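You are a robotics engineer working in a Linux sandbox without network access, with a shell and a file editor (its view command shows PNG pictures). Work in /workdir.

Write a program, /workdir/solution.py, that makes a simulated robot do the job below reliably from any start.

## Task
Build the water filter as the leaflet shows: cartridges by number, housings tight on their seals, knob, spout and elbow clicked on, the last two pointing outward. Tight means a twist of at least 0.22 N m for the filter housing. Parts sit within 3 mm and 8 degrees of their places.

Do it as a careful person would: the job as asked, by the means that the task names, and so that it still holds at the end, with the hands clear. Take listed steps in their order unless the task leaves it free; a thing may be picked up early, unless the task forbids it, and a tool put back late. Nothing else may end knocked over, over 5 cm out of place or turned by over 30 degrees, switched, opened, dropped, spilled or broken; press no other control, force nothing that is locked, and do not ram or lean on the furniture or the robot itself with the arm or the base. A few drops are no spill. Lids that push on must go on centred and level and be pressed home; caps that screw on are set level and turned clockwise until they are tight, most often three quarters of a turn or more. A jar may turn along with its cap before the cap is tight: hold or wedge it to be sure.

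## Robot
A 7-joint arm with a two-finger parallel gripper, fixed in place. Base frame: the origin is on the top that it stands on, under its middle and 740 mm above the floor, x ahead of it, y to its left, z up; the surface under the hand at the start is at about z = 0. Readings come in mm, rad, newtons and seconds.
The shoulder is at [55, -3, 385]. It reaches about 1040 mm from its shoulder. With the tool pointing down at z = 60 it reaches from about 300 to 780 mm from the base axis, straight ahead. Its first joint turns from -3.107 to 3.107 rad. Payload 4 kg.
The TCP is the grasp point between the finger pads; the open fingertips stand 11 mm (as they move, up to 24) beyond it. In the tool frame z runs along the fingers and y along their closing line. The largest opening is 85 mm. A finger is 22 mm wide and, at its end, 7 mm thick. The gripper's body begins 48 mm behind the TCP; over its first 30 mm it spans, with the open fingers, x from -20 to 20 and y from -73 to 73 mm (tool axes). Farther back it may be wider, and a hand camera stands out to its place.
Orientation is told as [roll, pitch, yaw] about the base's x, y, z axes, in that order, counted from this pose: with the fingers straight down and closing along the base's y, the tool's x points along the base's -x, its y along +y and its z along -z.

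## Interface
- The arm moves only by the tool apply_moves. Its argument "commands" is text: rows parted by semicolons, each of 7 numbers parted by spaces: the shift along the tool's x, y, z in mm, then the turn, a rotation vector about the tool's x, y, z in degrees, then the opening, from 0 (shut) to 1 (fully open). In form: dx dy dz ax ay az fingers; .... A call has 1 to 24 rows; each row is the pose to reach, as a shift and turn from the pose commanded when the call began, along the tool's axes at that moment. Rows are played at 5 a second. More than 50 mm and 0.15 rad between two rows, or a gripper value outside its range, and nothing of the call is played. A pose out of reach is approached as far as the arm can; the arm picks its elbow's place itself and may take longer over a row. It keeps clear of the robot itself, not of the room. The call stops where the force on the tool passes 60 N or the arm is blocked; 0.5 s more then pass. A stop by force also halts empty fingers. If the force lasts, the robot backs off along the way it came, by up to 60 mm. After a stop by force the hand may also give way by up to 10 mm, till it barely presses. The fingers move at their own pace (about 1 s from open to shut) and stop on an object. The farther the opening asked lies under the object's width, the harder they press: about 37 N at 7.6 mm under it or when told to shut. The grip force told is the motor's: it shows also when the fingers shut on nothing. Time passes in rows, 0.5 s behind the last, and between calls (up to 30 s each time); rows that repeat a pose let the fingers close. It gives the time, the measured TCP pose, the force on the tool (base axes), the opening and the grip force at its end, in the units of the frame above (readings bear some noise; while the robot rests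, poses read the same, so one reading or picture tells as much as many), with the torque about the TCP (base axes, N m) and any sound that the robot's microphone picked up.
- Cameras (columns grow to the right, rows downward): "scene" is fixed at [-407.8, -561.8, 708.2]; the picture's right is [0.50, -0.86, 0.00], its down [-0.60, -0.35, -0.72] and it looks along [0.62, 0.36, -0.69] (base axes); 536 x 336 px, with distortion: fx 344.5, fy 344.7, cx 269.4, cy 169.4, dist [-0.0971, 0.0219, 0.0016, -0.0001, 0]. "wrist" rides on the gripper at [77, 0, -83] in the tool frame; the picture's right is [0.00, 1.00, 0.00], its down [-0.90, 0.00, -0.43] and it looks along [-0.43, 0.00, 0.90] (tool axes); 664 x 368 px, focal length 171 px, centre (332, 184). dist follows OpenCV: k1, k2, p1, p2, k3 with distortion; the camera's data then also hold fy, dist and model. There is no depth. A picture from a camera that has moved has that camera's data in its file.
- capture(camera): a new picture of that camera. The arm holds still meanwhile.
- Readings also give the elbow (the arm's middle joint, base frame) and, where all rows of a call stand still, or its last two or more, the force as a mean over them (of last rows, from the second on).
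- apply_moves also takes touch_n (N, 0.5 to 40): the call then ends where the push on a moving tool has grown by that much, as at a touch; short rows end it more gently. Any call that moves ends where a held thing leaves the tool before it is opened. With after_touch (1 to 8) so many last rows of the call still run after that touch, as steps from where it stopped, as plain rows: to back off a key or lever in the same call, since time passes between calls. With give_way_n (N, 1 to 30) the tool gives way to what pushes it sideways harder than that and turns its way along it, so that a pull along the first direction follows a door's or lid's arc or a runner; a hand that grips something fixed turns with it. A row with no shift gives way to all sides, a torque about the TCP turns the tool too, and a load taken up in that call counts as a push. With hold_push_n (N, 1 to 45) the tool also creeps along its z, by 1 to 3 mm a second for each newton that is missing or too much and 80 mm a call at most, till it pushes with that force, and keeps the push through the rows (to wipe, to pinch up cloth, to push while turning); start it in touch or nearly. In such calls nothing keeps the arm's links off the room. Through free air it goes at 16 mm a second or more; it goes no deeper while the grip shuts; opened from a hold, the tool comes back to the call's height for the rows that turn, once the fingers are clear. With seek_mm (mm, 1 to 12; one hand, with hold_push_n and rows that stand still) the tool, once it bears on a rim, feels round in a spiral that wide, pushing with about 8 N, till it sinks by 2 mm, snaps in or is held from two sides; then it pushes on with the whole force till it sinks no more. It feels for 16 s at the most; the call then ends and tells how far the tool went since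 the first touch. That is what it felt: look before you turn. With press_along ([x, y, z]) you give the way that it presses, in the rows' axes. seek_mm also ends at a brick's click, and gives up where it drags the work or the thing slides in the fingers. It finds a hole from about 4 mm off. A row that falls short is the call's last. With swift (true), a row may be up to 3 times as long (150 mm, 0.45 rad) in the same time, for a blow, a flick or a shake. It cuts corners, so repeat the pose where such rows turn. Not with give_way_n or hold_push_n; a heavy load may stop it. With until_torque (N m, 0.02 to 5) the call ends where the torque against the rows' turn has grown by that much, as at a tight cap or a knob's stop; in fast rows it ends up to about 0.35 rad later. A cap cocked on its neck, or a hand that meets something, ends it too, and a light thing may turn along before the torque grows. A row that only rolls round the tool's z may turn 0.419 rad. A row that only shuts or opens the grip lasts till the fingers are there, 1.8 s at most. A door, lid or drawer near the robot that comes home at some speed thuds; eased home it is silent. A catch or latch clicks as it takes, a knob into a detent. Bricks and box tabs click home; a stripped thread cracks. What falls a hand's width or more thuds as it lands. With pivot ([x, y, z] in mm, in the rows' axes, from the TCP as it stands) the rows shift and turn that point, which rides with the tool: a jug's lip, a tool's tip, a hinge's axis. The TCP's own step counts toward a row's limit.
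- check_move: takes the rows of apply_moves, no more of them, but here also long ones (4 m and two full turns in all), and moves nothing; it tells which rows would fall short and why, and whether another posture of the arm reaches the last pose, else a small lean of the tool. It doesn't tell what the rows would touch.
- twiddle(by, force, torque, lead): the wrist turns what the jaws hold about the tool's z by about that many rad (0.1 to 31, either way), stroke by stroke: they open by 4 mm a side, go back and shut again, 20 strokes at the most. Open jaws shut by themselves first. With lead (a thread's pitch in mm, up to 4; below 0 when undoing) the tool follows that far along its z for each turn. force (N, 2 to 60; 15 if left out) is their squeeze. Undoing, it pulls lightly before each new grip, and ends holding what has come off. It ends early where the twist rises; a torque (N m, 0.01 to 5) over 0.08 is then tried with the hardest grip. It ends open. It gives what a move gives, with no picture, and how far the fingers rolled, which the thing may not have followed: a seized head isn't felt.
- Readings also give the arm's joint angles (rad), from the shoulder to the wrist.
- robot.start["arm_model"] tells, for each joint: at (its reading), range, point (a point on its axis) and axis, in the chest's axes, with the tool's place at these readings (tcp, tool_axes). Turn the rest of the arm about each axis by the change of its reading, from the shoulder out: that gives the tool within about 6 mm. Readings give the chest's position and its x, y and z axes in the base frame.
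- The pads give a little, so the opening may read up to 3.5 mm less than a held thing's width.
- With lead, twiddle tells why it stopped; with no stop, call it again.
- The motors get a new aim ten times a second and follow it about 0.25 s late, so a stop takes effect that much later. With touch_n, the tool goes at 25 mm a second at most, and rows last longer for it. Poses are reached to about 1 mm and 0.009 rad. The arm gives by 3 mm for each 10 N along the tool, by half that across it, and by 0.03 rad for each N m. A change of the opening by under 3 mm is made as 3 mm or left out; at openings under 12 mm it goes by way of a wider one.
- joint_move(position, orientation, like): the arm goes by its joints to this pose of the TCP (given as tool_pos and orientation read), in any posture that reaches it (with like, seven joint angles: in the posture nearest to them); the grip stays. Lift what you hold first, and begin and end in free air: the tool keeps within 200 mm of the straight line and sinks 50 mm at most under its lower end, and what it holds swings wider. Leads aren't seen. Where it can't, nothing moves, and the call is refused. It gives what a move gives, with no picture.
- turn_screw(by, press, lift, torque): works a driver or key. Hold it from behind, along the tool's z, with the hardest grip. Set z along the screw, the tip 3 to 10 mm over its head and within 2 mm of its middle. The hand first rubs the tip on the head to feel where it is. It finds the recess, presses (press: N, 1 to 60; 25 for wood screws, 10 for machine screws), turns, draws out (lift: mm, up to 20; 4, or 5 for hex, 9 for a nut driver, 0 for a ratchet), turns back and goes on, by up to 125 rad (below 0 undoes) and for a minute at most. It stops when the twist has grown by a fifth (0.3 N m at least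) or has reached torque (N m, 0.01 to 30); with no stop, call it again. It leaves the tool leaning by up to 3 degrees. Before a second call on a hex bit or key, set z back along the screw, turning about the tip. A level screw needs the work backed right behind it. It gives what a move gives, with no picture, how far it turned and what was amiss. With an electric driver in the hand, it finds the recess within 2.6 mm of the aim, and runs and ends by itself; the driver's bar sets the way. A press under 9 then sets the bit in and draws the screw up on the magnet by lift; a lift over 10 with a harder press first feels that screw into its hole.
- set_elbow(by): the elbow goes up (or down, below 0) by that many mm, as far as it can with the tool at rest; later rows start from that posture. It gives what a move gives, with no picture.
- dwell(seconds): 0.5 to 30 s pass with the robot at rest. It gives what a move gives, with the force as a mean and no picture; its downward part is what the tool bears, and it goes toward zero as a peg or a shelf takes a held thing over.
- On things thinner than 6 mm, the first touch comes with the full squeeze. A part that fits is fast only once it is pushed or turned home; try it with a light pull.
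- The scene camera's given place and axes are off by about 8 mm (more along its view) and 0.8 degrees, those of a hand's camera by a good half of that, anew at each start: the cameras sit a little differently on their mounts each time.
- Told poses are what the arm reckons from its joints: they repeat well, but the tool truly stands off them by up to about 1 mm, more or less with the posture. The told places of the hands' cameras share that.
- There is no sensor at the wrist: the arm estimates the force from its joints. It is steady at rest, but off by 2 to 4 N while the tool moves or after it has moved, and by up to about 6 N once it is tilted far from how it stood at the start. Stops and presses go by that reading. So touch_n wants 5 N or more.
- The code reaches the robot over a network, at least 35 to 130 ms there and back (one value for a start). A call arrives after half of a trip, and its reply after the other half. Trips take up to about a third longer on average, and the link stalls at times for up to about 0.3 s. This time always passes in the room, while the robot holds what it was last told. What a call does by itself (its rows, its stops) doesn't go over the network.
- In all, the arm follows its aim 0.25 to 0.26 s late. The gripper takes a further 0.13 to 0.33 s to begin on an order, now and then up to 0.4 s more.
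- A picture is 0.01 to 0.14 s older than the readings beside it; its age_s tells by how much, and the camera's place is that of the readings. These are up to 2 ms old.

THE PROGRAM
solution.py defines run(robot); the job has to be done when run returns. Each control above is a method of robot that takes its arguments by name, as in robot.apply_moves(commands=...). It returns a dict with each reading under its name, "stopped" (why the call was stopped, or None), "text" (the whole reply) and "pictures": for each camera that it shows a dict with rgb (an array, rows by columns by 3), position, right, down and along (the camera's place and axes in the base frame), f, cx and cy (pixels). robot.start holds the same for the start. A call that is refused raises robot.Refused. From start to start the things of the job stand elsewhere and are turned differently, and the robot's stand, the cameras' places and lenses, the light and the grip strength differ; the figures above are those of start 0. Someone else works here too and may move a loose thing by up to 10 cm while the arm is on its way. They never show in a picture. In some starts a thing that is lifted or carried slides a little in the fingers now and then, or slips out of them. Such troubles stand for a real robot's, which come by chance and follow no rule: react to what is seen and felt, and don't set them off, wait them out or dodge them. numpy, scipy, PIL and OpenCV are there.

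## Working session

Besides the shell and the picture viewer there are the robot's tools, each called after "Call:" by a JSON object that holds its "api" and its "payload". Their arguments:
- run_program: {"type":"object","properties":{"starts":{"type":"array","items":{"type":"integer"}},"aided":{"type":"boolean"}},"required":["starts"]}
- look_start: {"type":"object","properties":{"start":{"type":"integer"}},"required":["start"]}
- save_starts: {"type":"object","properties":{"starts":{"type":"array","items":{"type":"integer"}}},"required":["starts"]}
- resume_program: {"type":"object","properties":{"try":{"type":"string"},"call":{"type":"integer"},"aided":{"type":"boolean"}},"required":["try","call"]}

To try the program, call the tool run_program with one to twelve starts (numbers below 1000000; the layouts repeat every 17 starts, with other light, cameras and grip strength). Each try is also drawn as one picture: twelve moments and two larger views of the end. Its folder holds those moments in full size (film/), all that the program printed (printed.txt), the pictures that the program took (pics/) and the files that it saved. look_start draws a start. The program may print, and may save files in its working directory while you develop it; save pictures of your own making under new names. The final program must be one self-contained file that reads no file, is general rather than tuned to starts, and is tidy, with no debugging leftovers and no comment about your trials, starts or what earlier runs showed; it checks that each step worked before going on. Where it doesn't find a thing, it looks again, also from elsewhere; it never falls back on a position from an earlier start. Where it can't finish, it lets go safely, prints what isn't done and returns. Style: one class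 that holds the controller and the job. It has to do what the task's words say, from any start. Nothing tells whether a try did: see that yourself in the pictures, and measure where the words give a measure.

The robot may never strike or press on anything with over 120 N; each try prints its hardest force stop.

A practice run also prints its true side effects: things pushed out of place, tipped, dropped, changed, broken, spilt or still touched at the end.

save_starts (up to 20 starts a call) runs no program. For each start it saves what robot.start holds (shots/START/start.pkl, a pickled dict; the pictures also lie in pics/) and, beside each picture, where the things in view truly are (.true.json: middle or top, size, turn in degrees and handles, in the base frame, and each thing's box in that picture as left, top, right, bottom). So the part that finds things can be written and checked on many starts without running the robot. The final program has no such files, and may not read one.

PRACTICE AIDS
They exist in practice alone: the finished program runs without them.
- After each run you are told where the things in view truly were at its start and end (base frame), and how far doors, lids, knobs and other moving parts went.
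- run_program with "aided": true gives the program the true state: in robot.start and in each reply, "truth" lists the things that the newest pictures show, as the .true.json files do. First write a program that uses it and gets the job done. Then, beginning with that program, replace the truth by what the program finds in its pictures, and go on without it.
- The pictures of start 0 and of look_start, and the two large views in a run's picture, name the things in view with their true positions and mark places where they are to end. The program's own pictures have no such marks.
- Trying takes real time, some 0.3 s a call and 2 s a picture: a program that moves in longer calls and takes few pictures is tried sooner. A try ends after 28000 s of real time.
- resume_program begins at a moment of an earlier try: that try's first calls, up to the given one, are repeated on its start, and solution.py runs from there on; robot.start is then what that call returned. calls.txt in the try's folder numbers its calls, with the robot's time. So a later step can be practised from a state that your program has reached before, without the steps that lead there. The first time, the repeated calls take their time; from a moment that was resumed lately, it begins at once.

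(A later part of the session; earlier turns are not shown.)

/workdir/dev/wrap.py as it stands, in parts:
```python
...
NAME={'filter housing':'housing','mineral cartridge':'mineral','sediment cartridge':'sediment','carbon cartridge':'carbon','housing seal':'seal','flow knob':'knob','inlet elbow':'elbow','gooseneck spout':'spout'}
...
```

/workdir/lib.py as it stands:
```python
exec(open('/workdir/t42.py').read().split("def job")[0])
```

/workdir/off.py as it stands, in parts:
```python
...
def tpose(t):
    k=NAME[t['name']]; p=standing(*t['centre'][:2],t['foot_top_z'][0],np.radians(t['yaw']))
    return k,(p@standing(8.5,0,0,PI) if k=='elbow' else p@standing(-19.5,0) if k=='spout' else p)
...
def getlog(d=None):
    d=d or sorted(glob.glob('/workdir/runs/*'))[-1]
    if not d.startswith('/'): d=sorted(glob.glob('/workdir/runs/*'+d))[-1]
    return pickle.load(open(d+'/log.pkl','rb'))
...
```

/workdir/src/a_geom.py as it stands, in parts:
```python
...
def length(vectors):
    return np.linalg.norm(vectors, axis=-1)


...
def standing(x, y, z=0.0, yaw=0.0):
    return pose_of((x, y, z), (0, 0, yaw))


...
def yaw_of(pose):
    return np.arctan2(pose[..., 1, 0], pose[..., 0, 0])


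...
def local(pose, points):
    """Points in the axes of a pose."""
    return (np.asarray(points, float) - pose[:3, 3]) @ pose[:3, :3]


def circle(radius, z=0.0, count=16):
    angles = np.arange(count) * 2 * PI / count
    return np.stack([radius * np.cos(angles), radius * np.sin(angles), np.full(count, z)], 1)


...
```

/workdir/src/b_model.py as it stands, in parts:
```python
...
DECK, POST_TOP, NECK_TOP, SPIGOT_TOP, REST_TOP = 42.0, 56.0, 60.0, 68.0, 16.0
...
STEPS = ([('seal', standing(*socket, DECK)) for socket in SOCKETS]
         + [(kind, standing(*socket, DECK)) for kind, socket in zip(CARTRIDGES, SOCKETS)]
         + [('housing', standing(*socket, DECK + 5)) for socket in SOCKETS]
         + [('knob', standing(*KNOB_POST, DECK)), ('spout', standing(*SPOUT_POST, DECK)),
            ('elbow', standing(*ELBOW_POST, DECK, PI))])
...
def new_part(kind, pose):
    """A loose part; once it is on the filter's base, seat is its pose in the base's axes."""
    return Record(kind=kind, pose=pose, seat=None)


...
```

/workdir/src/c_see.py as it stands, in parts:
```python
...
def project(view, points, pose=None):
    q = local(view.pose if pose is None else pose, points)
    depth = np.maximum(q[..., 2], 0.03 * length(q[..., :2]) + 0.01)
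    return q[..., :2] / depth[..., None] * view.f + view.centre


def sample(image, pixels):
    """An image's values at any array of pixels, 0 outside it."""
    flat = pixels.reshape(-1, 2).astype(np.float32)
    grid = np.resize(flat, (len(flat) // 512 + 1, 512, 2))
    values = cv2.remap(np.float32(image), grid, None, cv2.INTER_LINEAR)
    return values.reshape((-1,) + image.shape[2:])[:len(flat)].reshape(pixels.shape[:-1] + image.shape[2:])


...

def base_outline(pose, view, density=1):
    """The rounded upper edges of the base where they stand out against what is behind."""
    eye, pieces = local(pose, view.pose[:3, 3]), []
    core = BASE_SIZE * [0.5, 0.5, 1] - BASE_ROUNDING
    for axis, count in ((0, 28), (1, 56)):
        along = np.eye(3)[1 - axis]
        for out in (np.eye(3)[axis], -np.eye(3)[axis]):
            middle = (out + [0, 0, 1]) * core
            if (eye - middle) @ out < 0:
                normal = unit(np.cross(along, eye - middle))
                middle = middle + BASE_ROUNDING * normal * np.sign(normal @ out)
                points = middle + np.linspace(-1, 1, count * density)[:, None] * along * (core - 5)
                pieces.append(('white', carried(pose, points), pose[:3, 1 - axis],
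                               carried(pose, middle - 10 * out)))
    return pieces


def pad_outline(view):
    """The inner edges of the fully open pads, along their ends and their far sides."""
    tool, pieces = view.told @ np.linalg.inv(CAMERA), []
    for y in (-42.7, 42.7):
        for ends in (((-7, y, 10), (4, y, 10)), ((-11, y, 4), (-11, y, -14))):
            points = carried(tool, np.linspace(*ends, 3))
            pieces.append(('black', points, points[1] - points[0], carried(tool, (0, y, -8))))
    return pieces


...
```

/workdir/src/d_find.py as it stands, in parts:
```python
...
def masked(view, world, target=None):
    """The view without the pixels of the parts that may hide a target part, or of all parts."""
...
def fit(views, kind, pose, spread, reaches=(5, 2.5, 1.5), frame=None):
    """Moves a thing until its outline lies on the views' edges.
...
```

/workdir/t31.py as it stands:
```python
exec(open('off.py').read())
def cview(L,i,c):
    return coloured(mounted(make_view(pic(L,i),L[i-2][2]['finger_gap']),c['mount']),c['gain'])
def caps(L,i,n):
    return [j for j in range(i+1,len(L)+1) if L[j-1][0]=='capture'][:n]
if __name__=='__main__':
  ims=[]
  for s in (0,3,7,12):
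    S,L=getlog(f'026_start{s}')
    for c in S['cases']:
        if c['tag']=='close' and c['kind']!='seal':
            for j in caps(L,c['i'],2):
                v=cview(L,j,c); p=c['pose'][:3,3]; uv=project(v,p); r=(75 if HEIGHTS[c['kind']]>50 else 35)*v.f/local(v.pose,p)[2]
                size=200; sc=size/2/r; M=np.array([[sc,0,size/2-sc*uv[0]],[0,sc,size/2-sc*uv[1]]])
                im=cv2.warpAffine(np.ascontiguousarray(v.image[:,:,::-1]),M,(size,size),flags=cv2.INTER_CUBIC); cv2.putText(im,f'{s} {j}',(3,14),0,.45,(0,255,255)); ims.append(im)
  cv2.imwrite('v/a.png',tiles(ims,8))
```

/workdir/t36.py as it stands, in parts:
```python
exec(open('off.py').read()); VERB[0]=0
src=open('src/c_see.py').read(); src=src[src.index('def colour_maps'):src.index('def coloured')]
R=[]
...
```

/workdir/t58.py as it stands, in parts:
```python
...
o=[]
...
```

```bash
cd /workdir && cat src/d_find.py; cat dev/wrap.py
```

```text
def hulls_of(rods, pose, view):
    """The outline of each rod in a picture."""
    ring, hulls = circle(1, count=32)[:, :2], []
    for piece in rods:
        rims = [end + piece.radius * ring @ piece.sides for end in (piece.start, piece.end)]
        hulls.append(cv2.convexHull(project(view, carried(pose, np.vstack(rims))).astype(np.float32)))
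    return hulls


def masked(view, world, target=None):
    """The view without the pixels of the parts that may hide a target part, or of all parts."""
    def distance(part):
        return length(part.pose[:2, 3] - view.pose[:2, 3])

    shapes = [(RODS[part.kind], part.pose) for part in world.parts
              if target is None or distance(part) < distance(target) - 10]
    if target is not None and target.kind == 'seal':
        shapes.append((NECKS, world.base))
    clear = np.ones_like(view.clear)
    for rods, pose in shapes:
        if local(view.pose, pose[:3, 3])[2] > 40:
            for hull in hulls_of(rods, pose, view):
                cv2.fillConvexPoly(clear, hull.round().astype(np.int32), 0)
    return Record(**{**vars(view), 'clear': view.clear * cv2.erode(clear, np.ones((3, 3)))})


def part_outline(kind, pose, view):
    """The coloured stretches of a part's silhouette; upright chrome only mirrors the table."""
    eye, hulls = local(pose, view.pose[:3, 3]), hulls_of(RODS[kind], pose, view)
    pieces = []
    for piece, own in zip(RODS[kind], hulls):
        upright = abs(pose[2, :3] @ piece.axis) > 0.99 and piece.length > 2
        if piece.colour is None or piece.colour == 'chrome' and upright:
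            continue
        points, tangents = [], []
        outward = circle(1, count=int(piece.radius * 3))[:, :2] @ piece.sides
        for end, facing in ((piece.start, -piece.axis), (piece.end, piece.axis)):
            edge = outward[(outward @ (eye - end) > piece.radius) != (facing @ (eye - end) > 0)]
            points += list(end + piece.radius * edge)
            tangents += list(np.cross(edge, piece.axis))
        across = piece.sides @ (eye - piece.start)
        if length(across) > piece.radius:
            seen_length = piece.length * length(across) / length(eye - piece.start)
            for sign in (-1, 1):
                angle = np.arctan2(*across[::-1]) + sign * np.arccos(piece.radius / length(across))
                flank = piece.start + piece.radius * np.array([np.cos(angle), np.sin(angle)]) @ piece.sides
                for t in np.linspace(0, piece.length, int(seen_length / 2) + 2)[1:-1]:
                    points.append(flank + t * piece.axis)
                    tangents.append(piece.axis)
        if points:
            points = carried(pose, points)
            outer = [all(cv2.pointPolygonTest(hull, tuple(pixel), True) < 0.05
                         for hull in hulls if hull is not own) for pixel in project(view, points)]
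            pieces.append((piece.colour, points[outer], np.array(tangents)[outer] @ pose[:3, :3].T,
                           carried(pose, (piece.start + piece.end) / 2)))
    return pieces


def fit(views, kind, pose, spread, reaches=(5, 2.5, 1.5), frame=None):
    """Moves a thing until its outline lies on the views' edges.

    spread tells how far it may shift along and turn about the axes of frame (upright axes
    through the thing if left out). Gives the pose and the share of the outline that was found.
    """
    frame = pose_of(pose[:3, 3]) if frame is None else frame
    spread = np.r_[spread, 0.4]
    free = np.flatnonzero(spread)
    start, values = np.linalg.inv(frame) @ pose, np.zeros(len(free))

    def unpack(v):
        full = np.zeros(7)
        full[free] = v * spread[free]
        return frame @ pose_of(full[:3], full[3:6]) @ start, full[6]

    def errors(v):
        new_pose, blur = unpack(v)
        return np.r_[misses(matches, new_pose @ np.linalg.inv(pose)) + blur, v * 0.7]

    for reach in reaches:
        matches = [match_outline(view, base_outline(pose, view, 3) if kind == 'base'
                                 else part_outline(kind, pose, view), reach) for view in views]
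        result = least_squares(errors, values, loss='soft_l1', f_scale=reach / 5, xtol=1e-4)
        values = result.x
        pose = unpack(values)[0]
    return pose, (abs(result.fun[:-len(free)]) < 1).sum() / max(20, sum(m.count for m in matches))


def top_view_probes(kind, rest):
    """Points on and just beside a resting part as seen from above: (point, colour, weight)."""
    points, colours = skin(RODS[kind], 1.0)
    points = carried(rest, points)
    corner = points[:, :2].min(0) - 12
    cells = ((points[:, :2] - corner) / 2).round().astype(int)
    top = np.full(cells.max(0) + 7, -1)
    order = np.argsort(points[:, 2])
    top[tuple(cells[order].T)] = order
    gap, nearest = ndimage.distance_transform_edt(top < 0, return_indices=True)
    depth = ndimage.distance_transform_edt(top >= 0)
    top = top[tuple(nearest)]
    probes = []
    for zone, sign in (((depth > 1) & (depth < 4), 1), ((gap > 1) & (gap < 4), -1)):
        spots = np.argwhere(zone & colours[top].astype(bool))
        spots = spots[np.argsort(np.arange(len(spots)) * 0.618 % 1)[:48]]
        probes += [((*(corner + 2 * spot), points[top[tuple(spot)], 2]), colours[top[tuple(spot)]],
                    sign / len(spots)) for spot in spots]
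    return probes


def search_part(views, kind, rest, area, half, count, turns):
    """The likeliest poses, as (score, pose), of a part that rests so within half around area."""
    step, layer, rim = 2, 7, 70
    grid = carried(area, lattice(*[np.arange(-h, h + 1, step) for h in half], [0])[:, :, 0])
    probes, layers = top_view_probes(kind, rest), {}
    for point, colour, _ in probes:
        level = round(point[2] / layer)
        if (level, colour) not in layers:
            share = seen(views, grid + (0, 0, level * layer), colour)
            layers[level, colour] = np.pad(share.astype(np.float32), rim, 'edge')
    best, best_yaw = np.full(grid.shape[:2], -1.0), np.zeros(grid.shape[:2])
    for yaw in np.arange(turns) * 2 * PI / turns:
        cells = carried(standing(0, 0, 0, yaw), [probe[0] for probe in probes])[:, :2] / step + rim
        score = sum(weight * layers[round(point[2] / layer), colour][i:i + len(grid), j:j + len(grid[0])]
                    for (point, colour, weight), (i, j) in zip(probes, cells.round().astype(int)))
        best_yaw[score > best] = yaw
        best = np.maximum(best, score)
    found = []
    for _ in range(count):
        peak = np.unravel_index(best.argmax(), best.shape)
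        found.append((best[peak], standing(*grid[peak], best_yaw[peak] + yaw_of(area)) @ rest))
        best[length(grid - grid[peak]) < 25] = -1
    return found


def nearest_views(views, point, count=5):
    showing = [view for view in views if sample(view.clear, project(view, point)) > 0]
    return sorted(showing, key=lambda view: length(view.pose[:3, 3] - point))[:count]


def is_on(part, goal):
    """Whether a part lies so near its goal that it only needs fastening."""
    offset = np.linalg.inv(goal) @ part.pose
    limits = (7, 20, 0.6) if part.kind == 'seal' else (3, 10, 0.2)
    return np.less((length(offset[:2, 3]), offset[2, 3], tilt_of(offset)), limits).all()


def is_on_post(world, part):
    return part.kind in POINTING and is_on(part, world.base @ dict(STEPS)[part.kind])


def is_camouflaged(world, part):
    """Whether a part is the elbow on its post, where it hardly stands out against the base."""
    return part.kind == 'elbow' and is_on_post(world, part)


def is_shown(world, part, support):
    """Whether that share of its outline proves a part."""
    return support > (0.17 if is_camouflaged(world, part) else 0.42)


def refit(views, world, part):
    """Fits a part as it rests; of the elbow on its post only the heading is open."""
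    shift = 0.15 if is_camouflaged(world, part) else 6
    spread = (shift, shift, 0, 0, 0, 0.3 * has_heading(part.kind, part.pose))
    near = fit(views, part.kind, part.pose, spread)
    wide = near if near[1] > 0.7 else fit(views, part.kind, part.pose, spread, (12, 7, 4, 2.5, 1.5))
    return wide if wide[1] > near[1] + 0.05 else near


def is_possible(world, part):
    """Whether a part would be in the work place, and neither float nor lie inside something known."""
    points = points_of(part)
    heights = points[:, 2] - fixed_heights(world, points)
    x, y, _ = middle_of(part) - SHOULDER
    remote = np.hypot(x, y) > 880 or abs(np.arctan2(y, x)) > 2.5
    if world.clutter is not None:
        remote |= world.clutter[cells_of(middle_of(part) + circle(20))].min() == WALL_HEIGHT
    if remote or (heights < -6).mean() > 0.2 or heights.min() > 25:
        return False
    others = [other for other in world.parts if other.kind == part.kind
              or 'seal' not in (part.kind, other.kind) and (part.kind != 'housing' or other.seat is None)]
    return all(distance_to_rods(RODS[other.kind], local(other.pose, points)).min() > -2.2
               and length(middle_of(other) - middle_of(part)) > 15 for other in others)


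def guess_parts(views, world, kind, rests, around=None):
    """Parts of a kind that seem to rest in these ways, anywhere or around a point, as (merit, part)."""
    if around is None:
        area, half, count = world.base @ standing(-40, 20), (540, 330), 10
    else:
        area, half, count = standing(*around[:2]), (24, 24), 1
    guesses = []
    for rest in rests:
        headed = has_heading(kind, rest)
        for score, pose in search_part(views, kind, rest, area, half, count, 36 if headed else 1):
            part = new_part(kind, pose)
            near = nearest_views(views, middle_of(part))
            if score > 0.2 and near and is_possible(world, part):
                part.pose, support = fit(near, kind, pose, (8, 8, 0, 0, 0, 0.3 * headed), (3, 1.5))
                guesses.append((score + support, part))
    return sorted(guesses, key=lambda guess: -guess[0])


def best_reading(views, world, guesses):
    """The guess that close views bear out best, maybe askew, and how much of its outline shows."""
    kind = guesses[0].kind
    pose, support = max((refit(views, world, guess) for guess in guesses), key=lambda reading: reading[1])
    spread = (6, 6, 10, 0.3, 0.3, 0.3 * has_heading(kind, pose))
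    askew_pose, askew_support = fit(views, kind, pose, spread, (10, 6, 3, 1.5))
    level, askew = new_part(kind, pose), new_part(kind, askew_pose)
    if kind == 'seal':
        differs = abs(top_of(askew) - top_of(level)) > 6
    else:
        differs = abs(tilt_of(askew_pose) - tilt_of(pose)) > 0.15 and not is_camouflaged(world, level)
    DBG('reading', kind, support, askew_support, SIX(np.linalg.inv(guesses[0].pose) @ askew_pose))
    if differs and askew_support > max(support + 0.05, 0.6):
        return askew, askew_support
    return level, support


def hollowness(view, part, height):
    """How much darker than its rim the middle of a part's end face is, at this height on its axis."""
    def brightness(radius):
        rings = carried(part.pose, shifts + circle(radius, height))
        return sample(view.image, project(view, rings)).max(-1) + 10

    shifts = lattice((-1.5, 0, 1.5), (-1.5, 0, 1.5), range(-3, 4)).reshape(-1, 1, 3)
    foot = RODS[part.kind][0]
    rim = np.median(brightness((foot.radius + foot.bore) / 2), 1)
    return (rim / brightness(0.6 * foot.bore).max(1)).max()


def is_lacking(world, kind):
    return sum(step[0] == kind for step in STEPS) > sum(part.kind == kind for part in world.parts)


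def part_on(world, kind, seat):
    """The part that has been put on a seat or is seen to lie there, if any."""
    for part in world.parts:
        if part.kind == kind and is_on(part, world.base @ seat):
            if part.seat is None and kind not in POINTING:
                part.seat, part.pose = seat, world.base @ seat
            return part if part.seat is not None else None
    return None


def find_rest(world):
    """The pose of the wooden rest under the row of seals, or None."""
    row = np.array([part.pose[:2, 3] for part in world.parts
                    if part.kind == 'seal' and abs(part.pose[2, 3] - REST_TOP) < 3])
    if len(row) < 2:
        return None
    x, y = np.linalg.svd(row - row.mean(0))[2][0]
    return standing(*row.mean(0), 0, np.arctan2(y, x))


def find_clutter(views, world):
    """Heights of whatever else may stand about, walls too: columns where no view sees the table."""
    grid = MAP_POINTS[2::4, 2::4]
    heights = np.zeros(grid.shape[:2], np.float32)
    known = cv2.dilate(known_heights(world), np.ones((17, 17)))[2::4, 2::4]
    rising = known < 5
    for z in np.arange(10, LEAFLET_HEIGHT, 20):
        rising[rising] = seen(views, grid[rising] + (0, 0, z), 'wood') < 0.12
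        heights[rising] = z + 20
    heights[rising] = WALL_HEIGHT
    heights = cv2.morphologyEx(heights, cv2.MORPH_OPEN, np.ones((2, 2)))
    return cv2.resize(heights, None, fx=4, fy=4, interpolation=cv2.INTER_NEAREST)


# ---- dev wrapper
import sys, pickle, traceback, time
TRUTH=[[]]; LOG=[]
def FMT(x):
    if isinstance(x,str): return x
    x=np.asarray(x,float)
    return '%.3g'%round(float(x),2) if x.ndim==0 else '['+' '.join('%.4g'%round(v,2 if abs(v)<10 else 1) for v in x.ravel())+']'
def DBG(*a): print('%3d'%len(LOG),*[FMT(x) for x in a])
def SIX(T): return np.r_[T[:3,3],Rotation.from_matrix(T[:3,:3]).as_rotvec(degrees=True)].round(1)
NAME={'filter housing':'housing','mineral cartridge':'mineral','sediment cartridge':'sediment','carbon cartridge':'carbon','housing seal':'seal','flow knob':'knob','inlet elbow':'elbow','gooseneck spout':'spout'}
def ERR(part,frame=None):
    T=[t for t in TRUTH[0] if NAME.get(t['name'])==part.kind]
    if not T: return ''
    c=carried(part.pose,(dict(elbow=8.5,spout=19.5).get(part.kind,0),0,HEIGHTS[part.kind]/2)); t=min(T,key=lambda t:length(t['centre']-c)); d=t['centre']-c
    if frame is not None: d=d@frame[:3,:3]
    return 'true '+FMT(d.round(1))+' tilt %s'%t.get('tilt')+(' yaw %.0f'%np.degrees(wrap(np.radians(t['yaw'])+PI*(part.kind=='elbow')-yaw_of(part.pose))) if part.kind in POINTING else '')
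CASES=[]
def CASE(tag,job,part):
    CASES.append(dict(tag=tag,i=len(LOG),kind=part.kind,pose=part.pose,mount=job.mount,gain=job.gain,gap=job.reply['finger_gap'],hand=job.hand,base=job.world.base)); return ''
def WHERE(kind): return ' '.join('%s tilt %s;'%(FMT(t['centre']),t['tilt']) for t in TRUTH[0] if NAME.get(t['name'])==kind)
def FINAL():
    b=[t for t in TRUTH[0] if 'base' in t['name']][0]; B=standing(*b['centre'][:2],0,np.radians(b['yaw'])); out=[]
    for k,seat in STEPS[3:]:
        c=carried(B@seat,(dict(elbow=8.5,spout=19.5).get(k,0),0,HEIGHTS[k]/2)); T=[t for t in TRUTH[0] if NAME.get(t['name'])==k]
        if not T: out.append(k[:3]+' ?'); continue
        t=min(T,key=lambda t:length(t['centre']-c)); out.append('%s %.0f'%(k[:3],length(t['centre']-c))+('/t%d'%t['tilt'] if t['tilt'] else '')+('/y%.0f'%np.degrees(wrap(np.radians(t['yaw']-b['yaw']))) if k in POINTING else ''))
    return ' '.join(out)
KNOWN={}; NEXTRA=[0]
def EXTRA(merit):
    NEXTRA[0]+=merit>0.6; return False
def ISIT(part):
    c=middle_of(part); d=[length(c[:2]-p[:2]) for n,v in KNOWN.items() if NAME.get(n)==part.kind for p in v]
    return 'REAL' if d and min(d)<26 else 'FALSE'
def WATCH():
    for t in TRUTH[0]:
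        k=KNOWN.setdefault(t['name'],[]); c=np.array(t['centre'],float)
        if all(length(c-p)>6 for p in k):
            if len(k)>=(3 if 'housing' in t['name'] else 1) and t['foot_top_z'][0]<20 and len(LOG)>52 and t['name']!='leaflet':
                DBG('MOVED',t['name'],min(k,key=lambda p:length(c-p)),c,'tilt',t.get('tilt') or 0)
            k.append(c)
class Proxy:
    def __init__(s,r): s.r=r; s.start=r.start; s.Refused=r.Refused
    def __getattr__(s,n):
        def f(**k):
            try: r=getattr(s.r,n)(**k)
            except s.Refused as e: LOG.append((n,k,str(e))); DBG('REFUSED',n,str(e)); raise
            LOG.append((n,k,{**r,'pictures':{c:{**p,'rgb':cv2.imencode('.png',p['rgb'])[1]} for c,p in (r.get('pictures') or {}).items()}}))
            if n=='capture': TRUTH[0]=r.get('truth') or []; WATCH()
            if r.get('heard'): DBG('HEARD',str(r['heard']))
            if 'out of reach' in r['text'] or r.get('stopped') and 'as much as was asked' not in r['stopped'] and n not in('twiddle','set_elbow'): n=='set_elbow' or DBG('TEXT',n,str(r['stopped'] or [l for l in r['text'].split('\n') if 'out of reach' in l])[:110])
            return r
        return f
_run=run
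def run(robot):
    if 'replay' not in type(robot).__dict__: sys.stdout=open('o.txt','w',buffering=1)
    t0=time.process_time()
    try: _run(Proxy(robot))
    except Exception: print(traceback.format_exc()[-700:])
    print('END calls',len(LOG),'cpu %.0f'%(time.process_time()-t0),'time',[l[2]['time_s'] for l in LOG if 'time_s' in l[2]][-1])
    if 'replay' not in type(robot).__dict__: pickle.dump(({k:v for k,v in robot.start.items() if k!='pictures'}|dict(cases=CASES),LOG),open('log.pkl','wb'))
ATTEMPTS=6
```

```bash
cd /workdir && sed -n 1,40p t42.py; cat off.py | head -30
```

```text
exec(open('t31.py').read().split("if __name__")[0]); VERB[0]=0
import multiprocessing as mp, os
def runs_by_start(lo='020'):
    R={}
    for d in sorted(glob.glob('runs/*')):
        if d[5:8]>=lo and os.path.exists(d+'/log.pkl') and os.path.getsize(d+'/log.pkl')>9e6 and ' sure ' in open(d+'/o.txt').read(1500): R[int(d.split('start')[1])]=d[5:]
    return R
def survey_of(d):
    S,L=getlog(d); c=S['cases'][0]
    n=int([l for l in open(f'runs/{d}/o.txt') if ' sure ' in l][0].split()[0])
    idx=[i+1 for i,l in enumerate(L[:n]) if l[0]=='capture']
    T={}
    for j in idx:
        for t in L[j-1][2].get('truth') or []:
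            if t['name'] in NAME: T[t['name'],round(t['centre'][0]/8),round(t['centre'][1]/8)]=t
    return [cview(L,j,c) for j in idx],Record(base=c['base'],leaflet=None,rest=None,parts=[],clutter=None,field=None,tried=[]),[tpose(t) for t in T.values()]
def job(a):
    d,kind=a; views,w,T=survey_of(d); w.leaflet=search_leaflet(views,w.base)
    P=[p for k,p in T if k==kind]
    G=guess_parts(views,w,kind,rests_of(kind)[:1]); real=lambda q:min(length((q.pose-p)[:2,3]) for p in P)<12
    other=lambda q:min(length((q.pose-p)[:2,3]) for p in P)>30
    v=nearest_views(views,P[0][:3,3],8); 
    r=np.median([np.log((sample(u.image,project(u,carried(P[0],circle(14,100))))+4)*u.gain+.03) for u in v],(0,1))
    return '%s real %s false %s top %s'%(d,np.round([m for m,q in G if real(q)],2),np.round([m for m,q in G if other(q)][:2],2),r)
if __name__=='__main__':
    with mp.Pool(4) as p: print('\n'.join(p.map(job,[(d,sys.argv[1]) for d in runs_by_start().values()])))
import glob,pickle,sys,time
VERB=[1]
def DBG(*a):
    if VERB[0]: print('   ',*[np.round(x,2) if not isinstance(x,str) else x for x in a])
for f in sorted(glob.glob('/workdir/src/*.py')): exec(compile(open(f).read(),f,'exec'))
np.set_printoptions(precision=2,suppress=True,linewidth=220)
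STARTS=[0,18]+list(range(2,17))
def load(s):
    V,T=pickle.load(open(f'/workdir/data/s{s}.pkl','rb'))
    views=[make_view(c,85) for _,c in V]; g=colour_gain([v.image for v in views[:11]])
    for v,(t,_) in zip(views,V): coloured(v,g); v.tag=t
    return views,T
def tiles(ims,n):
    ims=list(ims)
    while len(ims)%n: ims.append(ims[0]*0)
    return np.vstack([np.hstack(ims[i:i+n]) for i in range(0,len(ims),n)])
def loadc(s):
    V,T=load(s); m,q=pickle.load(open('/workdir/data/cal.pkl','rb'))[s]
    for v in V: mounted(v,m)
    return V,T,q
COL=dict(wood=(20,60,110),white=(255,255,255),blue=(255,80,0),green=(0,255,0),red=(0,0,255),black=(160,0,160))
def comp(M): return np.clip(sum(m[...,None]*np.array(c) for m,c in zip(M,COL.values())),0,255).astype(np.uint8)
NAME={'filter housing':'housing','mineral cartridge':'mineral','sediment cartridge':'sediment','carbon cartridge':'carbon','housing seal':'seal','flow knob':'knob','inlet elbow':'elbow','gooseneck spout':'spout'}
def tpose(t):
    k=NAME[t['name']]; p=standing(*t['centre'][:2],t['foot_top_z'][0],np.radians(t['yaw']))
    return k,(p@standing(8.5,0,0,PI) if k=='elbow' else p@standing(-19.5,0) if k=='spout' else p)
def tparts(T): return [tpose(t) for t in T if t['name'] in NAME]
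def crop(v,k,pose,size=300,draw=True):
    P=np.vstack([carried(pose,e+circle(r.radius,0,24)[:,:2]@r.sides) for r in RODS[k] for e in (r.start,r.end)]); uv=project(v,P)
    c=(uv.max(0)+uv.min(0))/2; s=size/((uv.max(0)-uv.min(0)).max()*1.15+8)
```

```bash
cd /workdir && grep -n "def cview" -A6 t31.py off.py; cat > t62.py <<'E'
exec(open('lib.py').read())
S,L=getlog('047_start301')
c=[c for c in S['cases'] if c['i']==336][0]
v=cview(L,344,c)
base=c['base']
w=Record(base=base,parts=[new_part(k,base@s) for k,s in STEPS[:9]])
v=masked(v,w)
seat=STEPS[9][1]
nb,sup=fit([v],'base',base,(2,2,0,0,0,0.01),(8,4,2,1.5),base@seat)
print(sup,local(base,(nb@seat)[:3,3])-seat[:3,3])
im=cv2.resize(v.image[...,::-1],None,fx=4,fy=4,interpolation=cv2.INTER_CUBIC).copy()
for b,col in((base,(0,255,0)),(nb,(0,0,255))):
    for _,P,_,_ in base_outline(b,v,3):
        for p in project(v,P):
            if sample(v.clear,p[None])[0]>0.99: cv2.circle(im,tuple(((p+0.5)*4).astype(int)),1,col,-1)
cv2.imwrite('v/a.png',im[200:1200,700:2100])
E
python t62.py
```

```text
t31.py:2:def cview(L,i,c):
t31.py-3-    return coloured(mounted(make_view(pic(L,i),L[i-2][2]['finger_gap']),c['mount']),c['gain'])
t31.py-4-def caps(L,i,n):
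t31.py-5-    return [j for j in range(i+1,len(L)+1) if L[j-1][0]=='capture'][:n]
t31.py-6-if __name__=='__main__':
t31.py-7-  ims=[]
t31.py-8-  for s in (0,3,7,12):
0.9429824561403509 [-4.3  -0.23 -0.  ]
```

View /workdir/v/a.png

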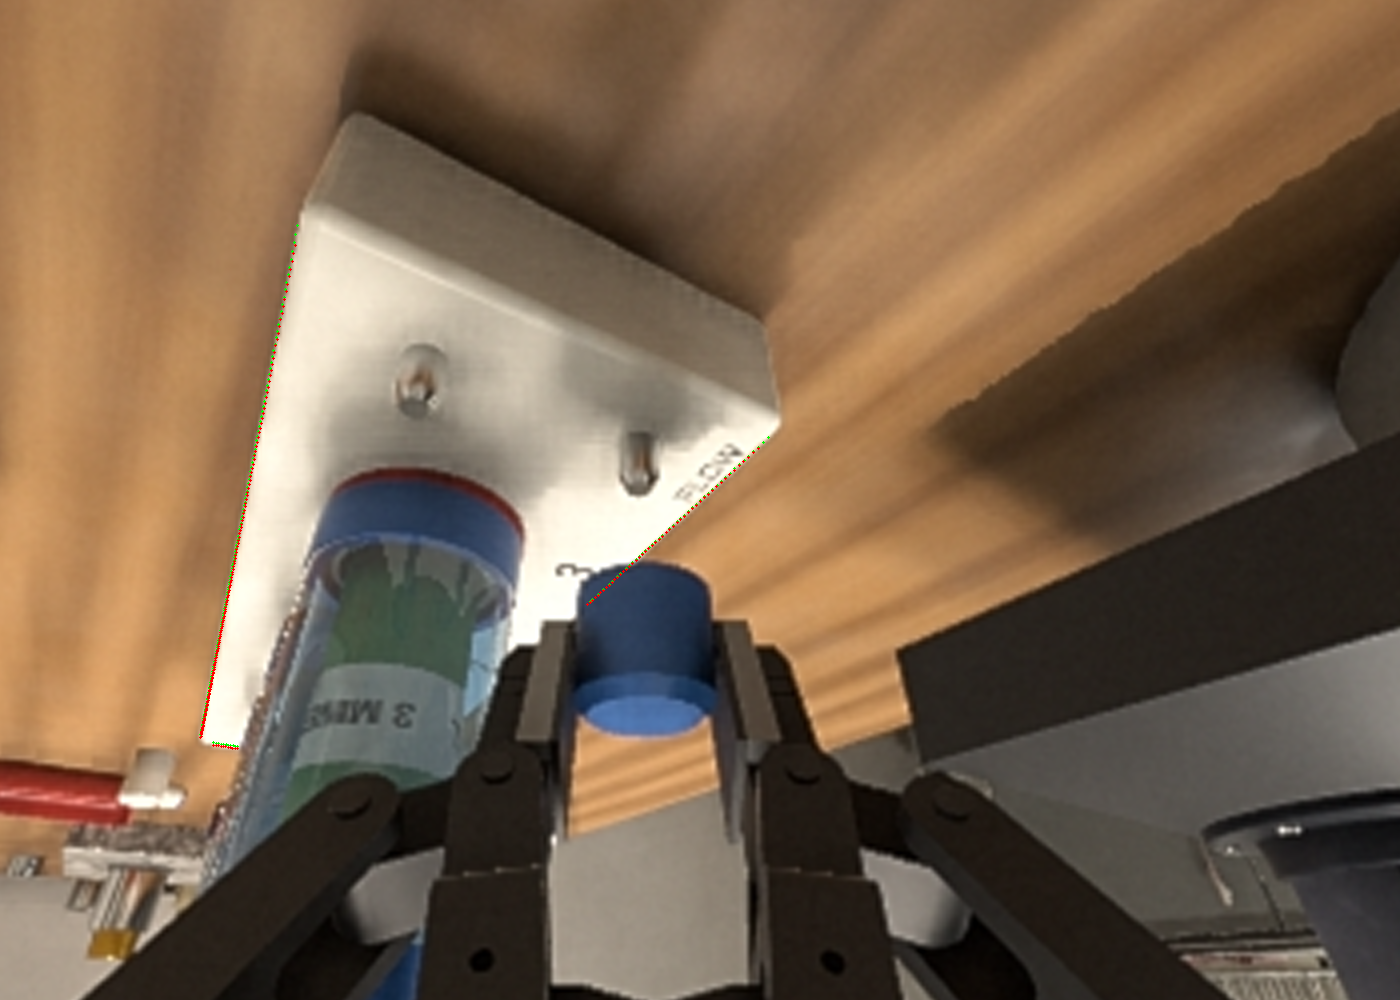

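```bash
cd /workdir && sed -n 1,125p src/e_plan.py; grep -h "reading" runs/047_start307/o.txt | sed -n 1,30p | cut -c1-120
```

```text
# ---------------------------------------------------------------------------- planning

MAP_CORNER, MAP_STEP = np.array([-550.0, -950.0]), 2.5
MAP_POINTS = lattice(*[corner + MAP_STEP * np.arange(n) for corner, n in zip(MAP_CORNER, (640, 760))],
                     [0])[:, :, 0]
MARGINS = {2.5: 300.0, 5.0: 2.5, 10.0: 0.8, 15.0: 0.35, 25.0: 0.12}    # and the cost of entering each
TOO_DEAR = 100.0
DETOUR = 7.0                            # the cost of setting a part down to take it anew
RUN_IN = 35.0                           # how far the hand goes along its own axis to take a part
STRADDLE = 48.0                         # an opening that passes a neck but not its seal
DRAG_GAP = 8.0                          # an opening that keeps a round part from rolling
STROKE = PI / 2                         # of the hand, when it turns a housing
LEAST_STEEP = 0.45                      # the sine of the fingers' slope
ALL_ROUND = range(0, 360, 10)
LEANS = (0, 6, 12, 18, 24, 30, 36, 42, 50)


def grip(point, width, bite, gap, price=0.0, turns=ALL_ROUND, leans=LEANS, rolls=(0,), pinch=0.0,
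         kept=(1, 1), exact=True, lying=False):
    """A way to hold a part: the hand's poses in the part's axes, at angles in degrees.

    The pads close on the point, where the part has this width, and their tips reach past it by
    the bite; gap is the opening on the way in, and pinch the one asked for to hold. kept tells
    whether lean and roll last while the part is held, or whether it rights itself between the
    pads. A grip that is not exact, or is for a lying part, serves only to move it to a free spot.
    """
    def hand(turn, lean, roll):
        place = carried(standing(0, 0, 0, turn), point) if turns is ALL_ROUND else point
        return hand_pose(place, turn, lean, roll) @ pose_of((0, 0, bite - fingertip(width)))

    angles = np.radians([(turn, lean, roll) for roll in np.unique([rolls, np.negative(rolls)])
                         for lean in np.unique([leans, np.negative(leans)]) for turn in turns])
    return Record(width=width, gap=gap, pinch=pinch, exact=exact and not lying, lying=lying,
                  prices=price + 30 * (1 - kept[1]) * abs(angles[:, 2]),
                  takes=np.array([hand(*three) for three in angles]),
                  holds=np.array([hand(*three) for three in angles * (1, *kept)]))


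def lying_grips(point, width, depth, gap, **angles):
    """Grips for a part on its side, with the fingers reaching a depth below the point."""
    leans = np.array([38, 46, 54, 72, 90, 108, 126])
    bites = (depth - 11 * abs(np.cos(np.radians(leans)))) / np.sin(np.radians(leans))
    return [grip(point, width, bite, gap, 3.0, leans=[lean], lying=True, **angles)
            for lean, bite in zip(leans, bites)]


def outlet_grip(bite, gap, price):
    """A grip of the elbow's outlet, without the poses where a finger would meet its body."""
    way = grip((25, 0, 26), 16, bite, gap, price, (0, 180), LEANS[:7], LEANS)
    fingers = hand_points(gap)[hand_points(gap)[:, 2] > -30]
    way.prices += TOO_DEAR * (distance_to_rods(RODS['elbow'], swept(way.takes, fingers)).min(1) < 1.8)
    return way


CARTRIDGE_GRIPS = [grip((0, 0, 82), 34, 19, 52), *lying_grips((0, 0, 68), 34, 13, 48),
                   *lying_grips((0, 0, 32), 34, 13, 48)[3:]]
TURNING_GRIP = grip((0, 0, 106), 55, 13, 70, 1.0)
GRIPS = dict(
    sediment=CARTRIDGE_GRIPS, carbon=CARTRIDGE_GRIPS, mineral=CARTRIDGE_GRIPS,
    seal=[grip((0, side, 2 + 0.19 * lean), 6, 2, 18, lean / 2, leans=[lean], pinch=3.5)
          for side in (-24.6, 24.6) for lean in (0, 3, 6, 9, 12)]
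    + [grip((0, 0, 2.5), 53, 7, 68, leans=range(0, 90, 10), pinch=50, kept=(0, 1), exact=False)],
    housing=[grip((0, 0, 106), 55, 22, 70), TURNING_GRIP, *lying_grips((0, 0, 76), 50, 17, 66),
             *lying_grips((0, 0, 38), 50, 17, 66)[3:]],
    knob=[grip((0, 0, 16), 28, 12, 42), grip((0, 0, 18), 28, 7, 42, 2.0),
          *lying_grips((0, 0, 15), 28, 10.5, 42),
          grip((0, 0, 13), 26, 7, 42, 3.0, leans=[0], rolls=[90], lying=True)],
    elbow=[grip((0, 0, 20), 26, 16, 40, 0.0, (-15, 0, 15, 165, 180, 195)),
           grip((0, 0, 24), 26, 12, 40, 1.0, (-15, 0, 15, 165, 180, 195)),
           outlet_grip(18, 32, 4.0), outlet_grip(9, 40, 6.0),
           grip((8.5, 0, 26), 43, 9, 55, 7.0, (90, 270)),
           *lying_grips((8.5, 0, 25), 43, 7.5, 55, turns=(90, 270), rolls=[11], kept=(1, 0)),
           grip((0, 0, 18), 36, 5, 52, 3.0, leans=[0], rolls=[90], lying=True)],
    spout=[grip((3, 0, 106), 8, 19, 30, 0.0, (0, 180), LEANS[:7], LEANS[:4], kept=(1, 0)),
           grip((7, 0, 117), 8, 12, 26, 2.0, (0, 180), LEANS[:7], LEANS[:4], kept=(1, 0)),
           grip((14, 0, 124), 8, 10, 22, 4.0, (0, 180), LEANS[:7], LEANS[:5], kept=(1, 0)),
           *lying_grips((0, 0, 16), 32, 12, 46, turns=(90, 270))])


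def fixed_heights(world, points):
    """The top of the robot's stand, the seals' rest, the filter's base or the leaflet under each point."""
    flat = points * [1, 1, 0]
    heights = np.where(distance_to_box(*PLATE, flat + (0, 0, 80)) < -12, PLATE[1][2], 0.0)
    for column in (SHOULDER[:2], MAST):
        heights[length(flat[..., :2] - column) < 50] = 500
    for pose, size, top in ((world.rest, REST_SIZE, REST_TOP - 1.5), (world.base, BASE_SIZE[:2], DECK)):
        if pose is not None:
            heights[(abs(local(pose, flat)[..., :2]) < size / 2).all(-1)] = top
    if world.leaflet is not None:
        x, y = np.moveaxis(local(world.leaflet, flat), -1, 0)[:2]
        sheet = (abs(x) < LEAFLET_WIDTH / 2 + 4) & (y > -4) & (y < 250)
        heights[sheet] = np.minimum((y[sheet] + 4) * LEAFLET_SLOPE, LEAFLET_HEIGHT)
    return heights


def cells_of(points):
    cells = ((points[..., :2] - MAP_CORNER) / MAP_STEP).round().astype(int)
    return tuple(np.moveaxis(np.clip(cells, 0, np.array(MAP_POINTS.shape[:2]) - 1), -1, 0))


def known_heights(world, without=None):
    """A map of the tops of all known things but one part and, for a seal on its seat, the necks."""
    heights = fixed_heights(world, MAP_POINTS).astype(np.float32)
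    shapes = [(RODS[part.kind], part.pose) for part in world.parts if part is not without]
    for_seal = without is not None and without.kind == 'seal'
    if not for_seal:
        heights = np.maximum(heights, 3)
    if not for_seal or without.seat is None:
        shapes.append((NECKS, world.base))
    for rods, pose in shapes:
        points = carried(pose, skin(rods, 1.7)[0])
        np.maximum.at(heights, cells_of(points), points[:, 2])
    return heights


def ground_of(world, without=None):
    """The height maps that the hand has to stay above: known things by margin, and clutter."""
    def widened(heights, margin):
        size = 2 * round(margin / MAP_STEP) + 1
        return cv2.dilate(heights, cv2.getStructuringElement(cv2.MORPH_ELLIPSE, (size, size)))

    heights = known_heights(world, without)
    return Record(known={margin: widened(heights, margin) for margin in MARGINS},
                  clutter=widened(world.clutter, 10))

 57 reading knob 0.83 0.74 [-0.1 -0.8 2 -5.5 2.1 48.5]
 61 reading sediment 0.79 0.8 [0.3 -0.3 -0.9 -0 0.2 -0]
104 reading sediment 0.83 0.83 [0.8 0.1 -0.3 0 0.1 48.5]
108 reading seal 0.11 0.42 [42.3 32.8 1.5 101.3 -113.7 -0]
112 reading seal 0.89 0.98 [0.4 -0.2 1.6 2.7 -0.2 48.5]
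116 reading seal 0.86 0.97 [0.1 0.1 1.8 0.1 -1 48.5]
120 reading seal 0.93 0.95 [0 -0.3 1.9 2.5 -0.3 0]
139 reading seal 0.47 0.99 [-0.4 0.7 8.2 12.5 6 0]
156 reading seal 0.92 0.91 [-0.1 1.1 1 -2.7 -0.8 -0]
175 reading seal 0.91 0.9 [-0.3 0.2 0.9 -0.9 1.6 0]
194 reading seal 0.91 0.91 [0.3 0.7 1.1 0.2 0.8 -0]
237 reading sediment 0.23 0.19 [0.4 -0.9 -10.5 -2.8 1.3 48.5]
242 reading sediment 0.94 0.96 [-1.3 -0.1 0.4 -0.6 0.3 0.1]
466 reading knob 0 0 [0 0 0 -0 -0 0]
470 reading knob 0.78 0.83 [4 -1.6 3.8 -12.6 -8.7 47.6]
620 reading elbow 0.43 0.46 [-0.7 -0.3 3.1 -0.9 -2.1 -9.7]
```

```bash
cd /workdir && cat > t63.py <<'E'
exec(open('lib.py').read())
import re
SRC=open('src/c_see.py').read(); SRC=SRC[SRC.index('def base_outline'):SRC.index('def pad_outline')]
def variant(k):
    exec(SRC if k is None else SRC.replace('if (eye - middle) @ out < 0:','if -%f*(eye[2]-DECK) < (eye - middle) @ out < 0:'%k),globals())
KS=(None,2,1.5,1.2,1.0)
def job(d):
    S,L=getlog(d); out=[]
    if not S.get('cases'): return out
    c=S['cases'][0]
    for l in open(f'runs/{d}/o.txt'):
        t=l.split()
        if len(t)>2 and t[1]=='load':
            i=int(t[0]); T=L[i-1][2].get('truth') or []
            b=[x for x in T if 'base' in x['name']]
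            if not b: continue
            prev=[q for q in S['cases'] if q['i']<=i][-1]['base']
            true=standing(*b[0]['centre'][:2],0,yaw_of(prev))
            if length((true-prev)[:2,3])>6: continue
            parts=[new_part(*tpose(x)) for x in T if x['name'] in NAME]
            v=masked(cview(L,i,c),Record(base=true,parts=parts))
            seat=min([s for k,s in STEPS if k==t[2]],key=lambda s:length((true@s)[:2,3]-v.tool[:2,3]))
            r=[]
            for k in KS:
                variant(k)
                nb,sup=fit([v],'base',prev,(2,2,0,0,0,0.01),(8,4,2,1.5),prev@seat)
                r+=[local(true,nb[:3,3])[0],sup]
            out.append((d,i,t[2],local(true,prev[:3,3])[0],*r))
    return out
if __name__=='__main__':
    D=[d[5:] for d in sorted(glob.glob('runs/04[0-37]*')) if os.path.exists(d+'/log.pkl')]
    with mp.Pool(4) as p: R=sum(p.map(job,D),[])
    A=np.array([r[3:] for r in R]); print(len(D),len(A),'prior rms',A[:,0].std(),abs(A[:,0]).max())
    for j,k in enumerate(KS): x=A[:,1+2*j]; print(k,'rms %.2f max %.1f n>1.5 %d n>2 %d minsup %.2f'%(np.sqrt((x**2).mean()),abs(x).max(),(abs(x)>1.5).sum(),(abs(x)>2).sum(),A[:,2+2*j].min()))
    for r in R:
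        if max(abs(np.array(r[4::2])))>2 or min(r[5::2])<0.6: print(r[:3],np.round(r[3:],1))
E
time python t63.py
```

```text
23 305 prior rms 0.6981170282867004 4.630255734096027
None rms 0.80 max 4.7 n>1.5 7 n>2 3 minsup 0.70
2 rms 0.75 max 4.6 n>1.5 6 n>2 2 minsup 0.70
1.5 rms 0.75 max 4.6 n>1.5 5 n>2 2 minsup 0.70
1.2 rms 0.74 max 4.6 n>1.5 5 n>2 2 minsup 0.70
1.0 rms 0.75 max 4.6 n>1.5 6 n>2 2 minsup 0.70
('047_start301', 344, 'knob') [-0.5 -4.7  1.  -0.5  1.  -0.5  1.  -0.5  1.  -0.5  1. ]
('047_start301', 391, 'spout') [-4.6 -4.6  1.  -4.6  1.  -4.6  1.  -4.6  1.  -4.6  1. ]
('047_start301', 429, 'elbow') [-4.6 -4.6  1.  -4.6  1.  -4.6  1.  -4.6  1.  -4.6  1. ]
real	0m18.814s
user	0m34.674s
sys	0m0.822s
```

```bash
cd /workdir && python - <<'E'
import glob,re
for f in sorted(glob.glob('runs/*/o.txt')):
    L=open(f).read().split('\n')
    for a,b in zip(L,L[1:]):
        t=a.split(); u=b.split()
        if len(t)>4 and t[1]=='reading' and len(u)>3 and u[1]=='doubt' and t[2]!='seal':
            m=re.search(r'\] (\S+) true \[(.*?)\] tilt (\S+)',b)
            if not m: continue
            mine=float(m.group(1))*57.3; tt=float(m.group(3).replace('None','0')); e=max(abs(float(x)) for x in m.group(2).split())
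            if e<12 and (min(abs(mine-tt),abs(180-mine-tt))>7 or 5<tt<80 or 100<tt<175): print(f[5:-6],t[0],t[2],t[3],t[4],'mine %.0f true %.0f'%(mine,tt),m.group(2))
E
```

```text
027_start14 477 knob 0.54 0.58 mine 90 true 135 3.4 1.6 3.2
027_start14 529 knob 0.53 0.54 mine 90 true 135 3.7 1.5 3.2
027_start14 582 knob 0.54 0.53 mine 90 true 135 3.5 1.4 3.2
027_start14 642 knob 0.55 0.55 mine 90 true 135 3.8 2.4 3.2
032_start2 379 housing 0.55 0.72 mine 11 true 0 8.3 -3.8 -1.3
032_start2 384 housing 0.6 0.73 mine 9 true 0 5.3 5.5 -0.9
032_start2 488 housing 0.57 0.71 mine 13 true 0 8.3 6.6 -3.1
032_start2 551 housing 0.6 0.72 mine 9 true 0 5.4 5 -1.7
035_start212 391 elbow 0.83 0.75 mine 90 true 0 -2.4 -0.4 -3.5
043_start232 366 elbow 0.6 0.75 mine 13 true 0 -0.8 1.8 -2.4
047_start307 470 knob 0.78 0.83 mine 15 true 0 0.3 1.9 -3.3
```

```bash
cd /workdir && python - <<'E'
import glob,re,collections
C=collections.Counter(); Y=[]
for f in sorted(glob.glob('runs/0[34]*/o.txt')):
    kind=None; stage=None
    for l in open(f):
        t=l.split()
        if len(t)<2: continue
        if t[1]=='load': kind=t[2]; stage='insert'
        if t[1]=='pointing': stage='pointing'; Y.append((f[5:-6],t[2],t[-1]))
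        if t[1]=='top': stage='press'
        if t[1]=='TROUBLE': stage='trouble'
        if t[1]=='HEARD': C[kind,stage,' '.join(t[2:])[:30]]+=1
for k,v in sorted(C.items(),key=str): print(k,v)
print([y for y in Y if abs(float(y[1]))>3 or y[2].lstrip('-').isdigit() and abs(float(y[2]))>3], len(Y))
E
grep -h DONE runs/0[34]*/o.txt | grep -o "spo.*" | sort | uniq -c | sort -rn | awk '{print $3, $5, $1}' | tr '\n' ';'
```

```text
('elbow', 'press', 'snap') 42
('elbow', 'press', 'thud') 1
('elbow', 'trouble', 'snap') 1
('housing', 'press', 'thud') 1
('knob', 'press', 'snap') 47
('seal', 'insert', 'thud') 2
('sediment', 'insert', 'thud') 1
('spout', 'insert', 'snap') 43
[('034_start204', '-8.46', '-1'), ('034_start204', '-13.7', '-1'), ('034_start205', '-4.81', '-4'), ('043_start232', '-6.75', '-5'), ('043_start232', '15.6', '39'), ('043_start239', '-3.24', '-4'), ('045_start237', '11.5', '11'), ('045_start247', '-3.91', '-5'), ('047_start307', '-7.4', '-7')] 48
1/y0  15;1/y1  5;2/y0  2;1/y0 0/y0 2;264/y-83  1;262/y-106  1;261/y15  1;227/y78  1;2/y2  1;2/y0 1/y3 1;2/y0 1/y0 1;2/y0 1/y-1 1;2/y-1 1/y0 1;2/y-1 1/y-4 1;2/y-1 0/y-1 1;197/y-51  1;197/y-122  1;188/y-78  1;185/y14  1;179/y135  1;1/y1 31/t90/y38 1;1/y1 1/y1 1;1/y1 1/y0 1;1/y1 0/y1 1;1/y0 1/y3 1;1/y0 1/y1 1;1/y0 1/y-5 1;1/y0 1/y-1 1;1/y0 0/y1 1;1/y0 0/y-1 1;1/y-1 2/y-1 1;1/y-1 0/y0 1;
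```

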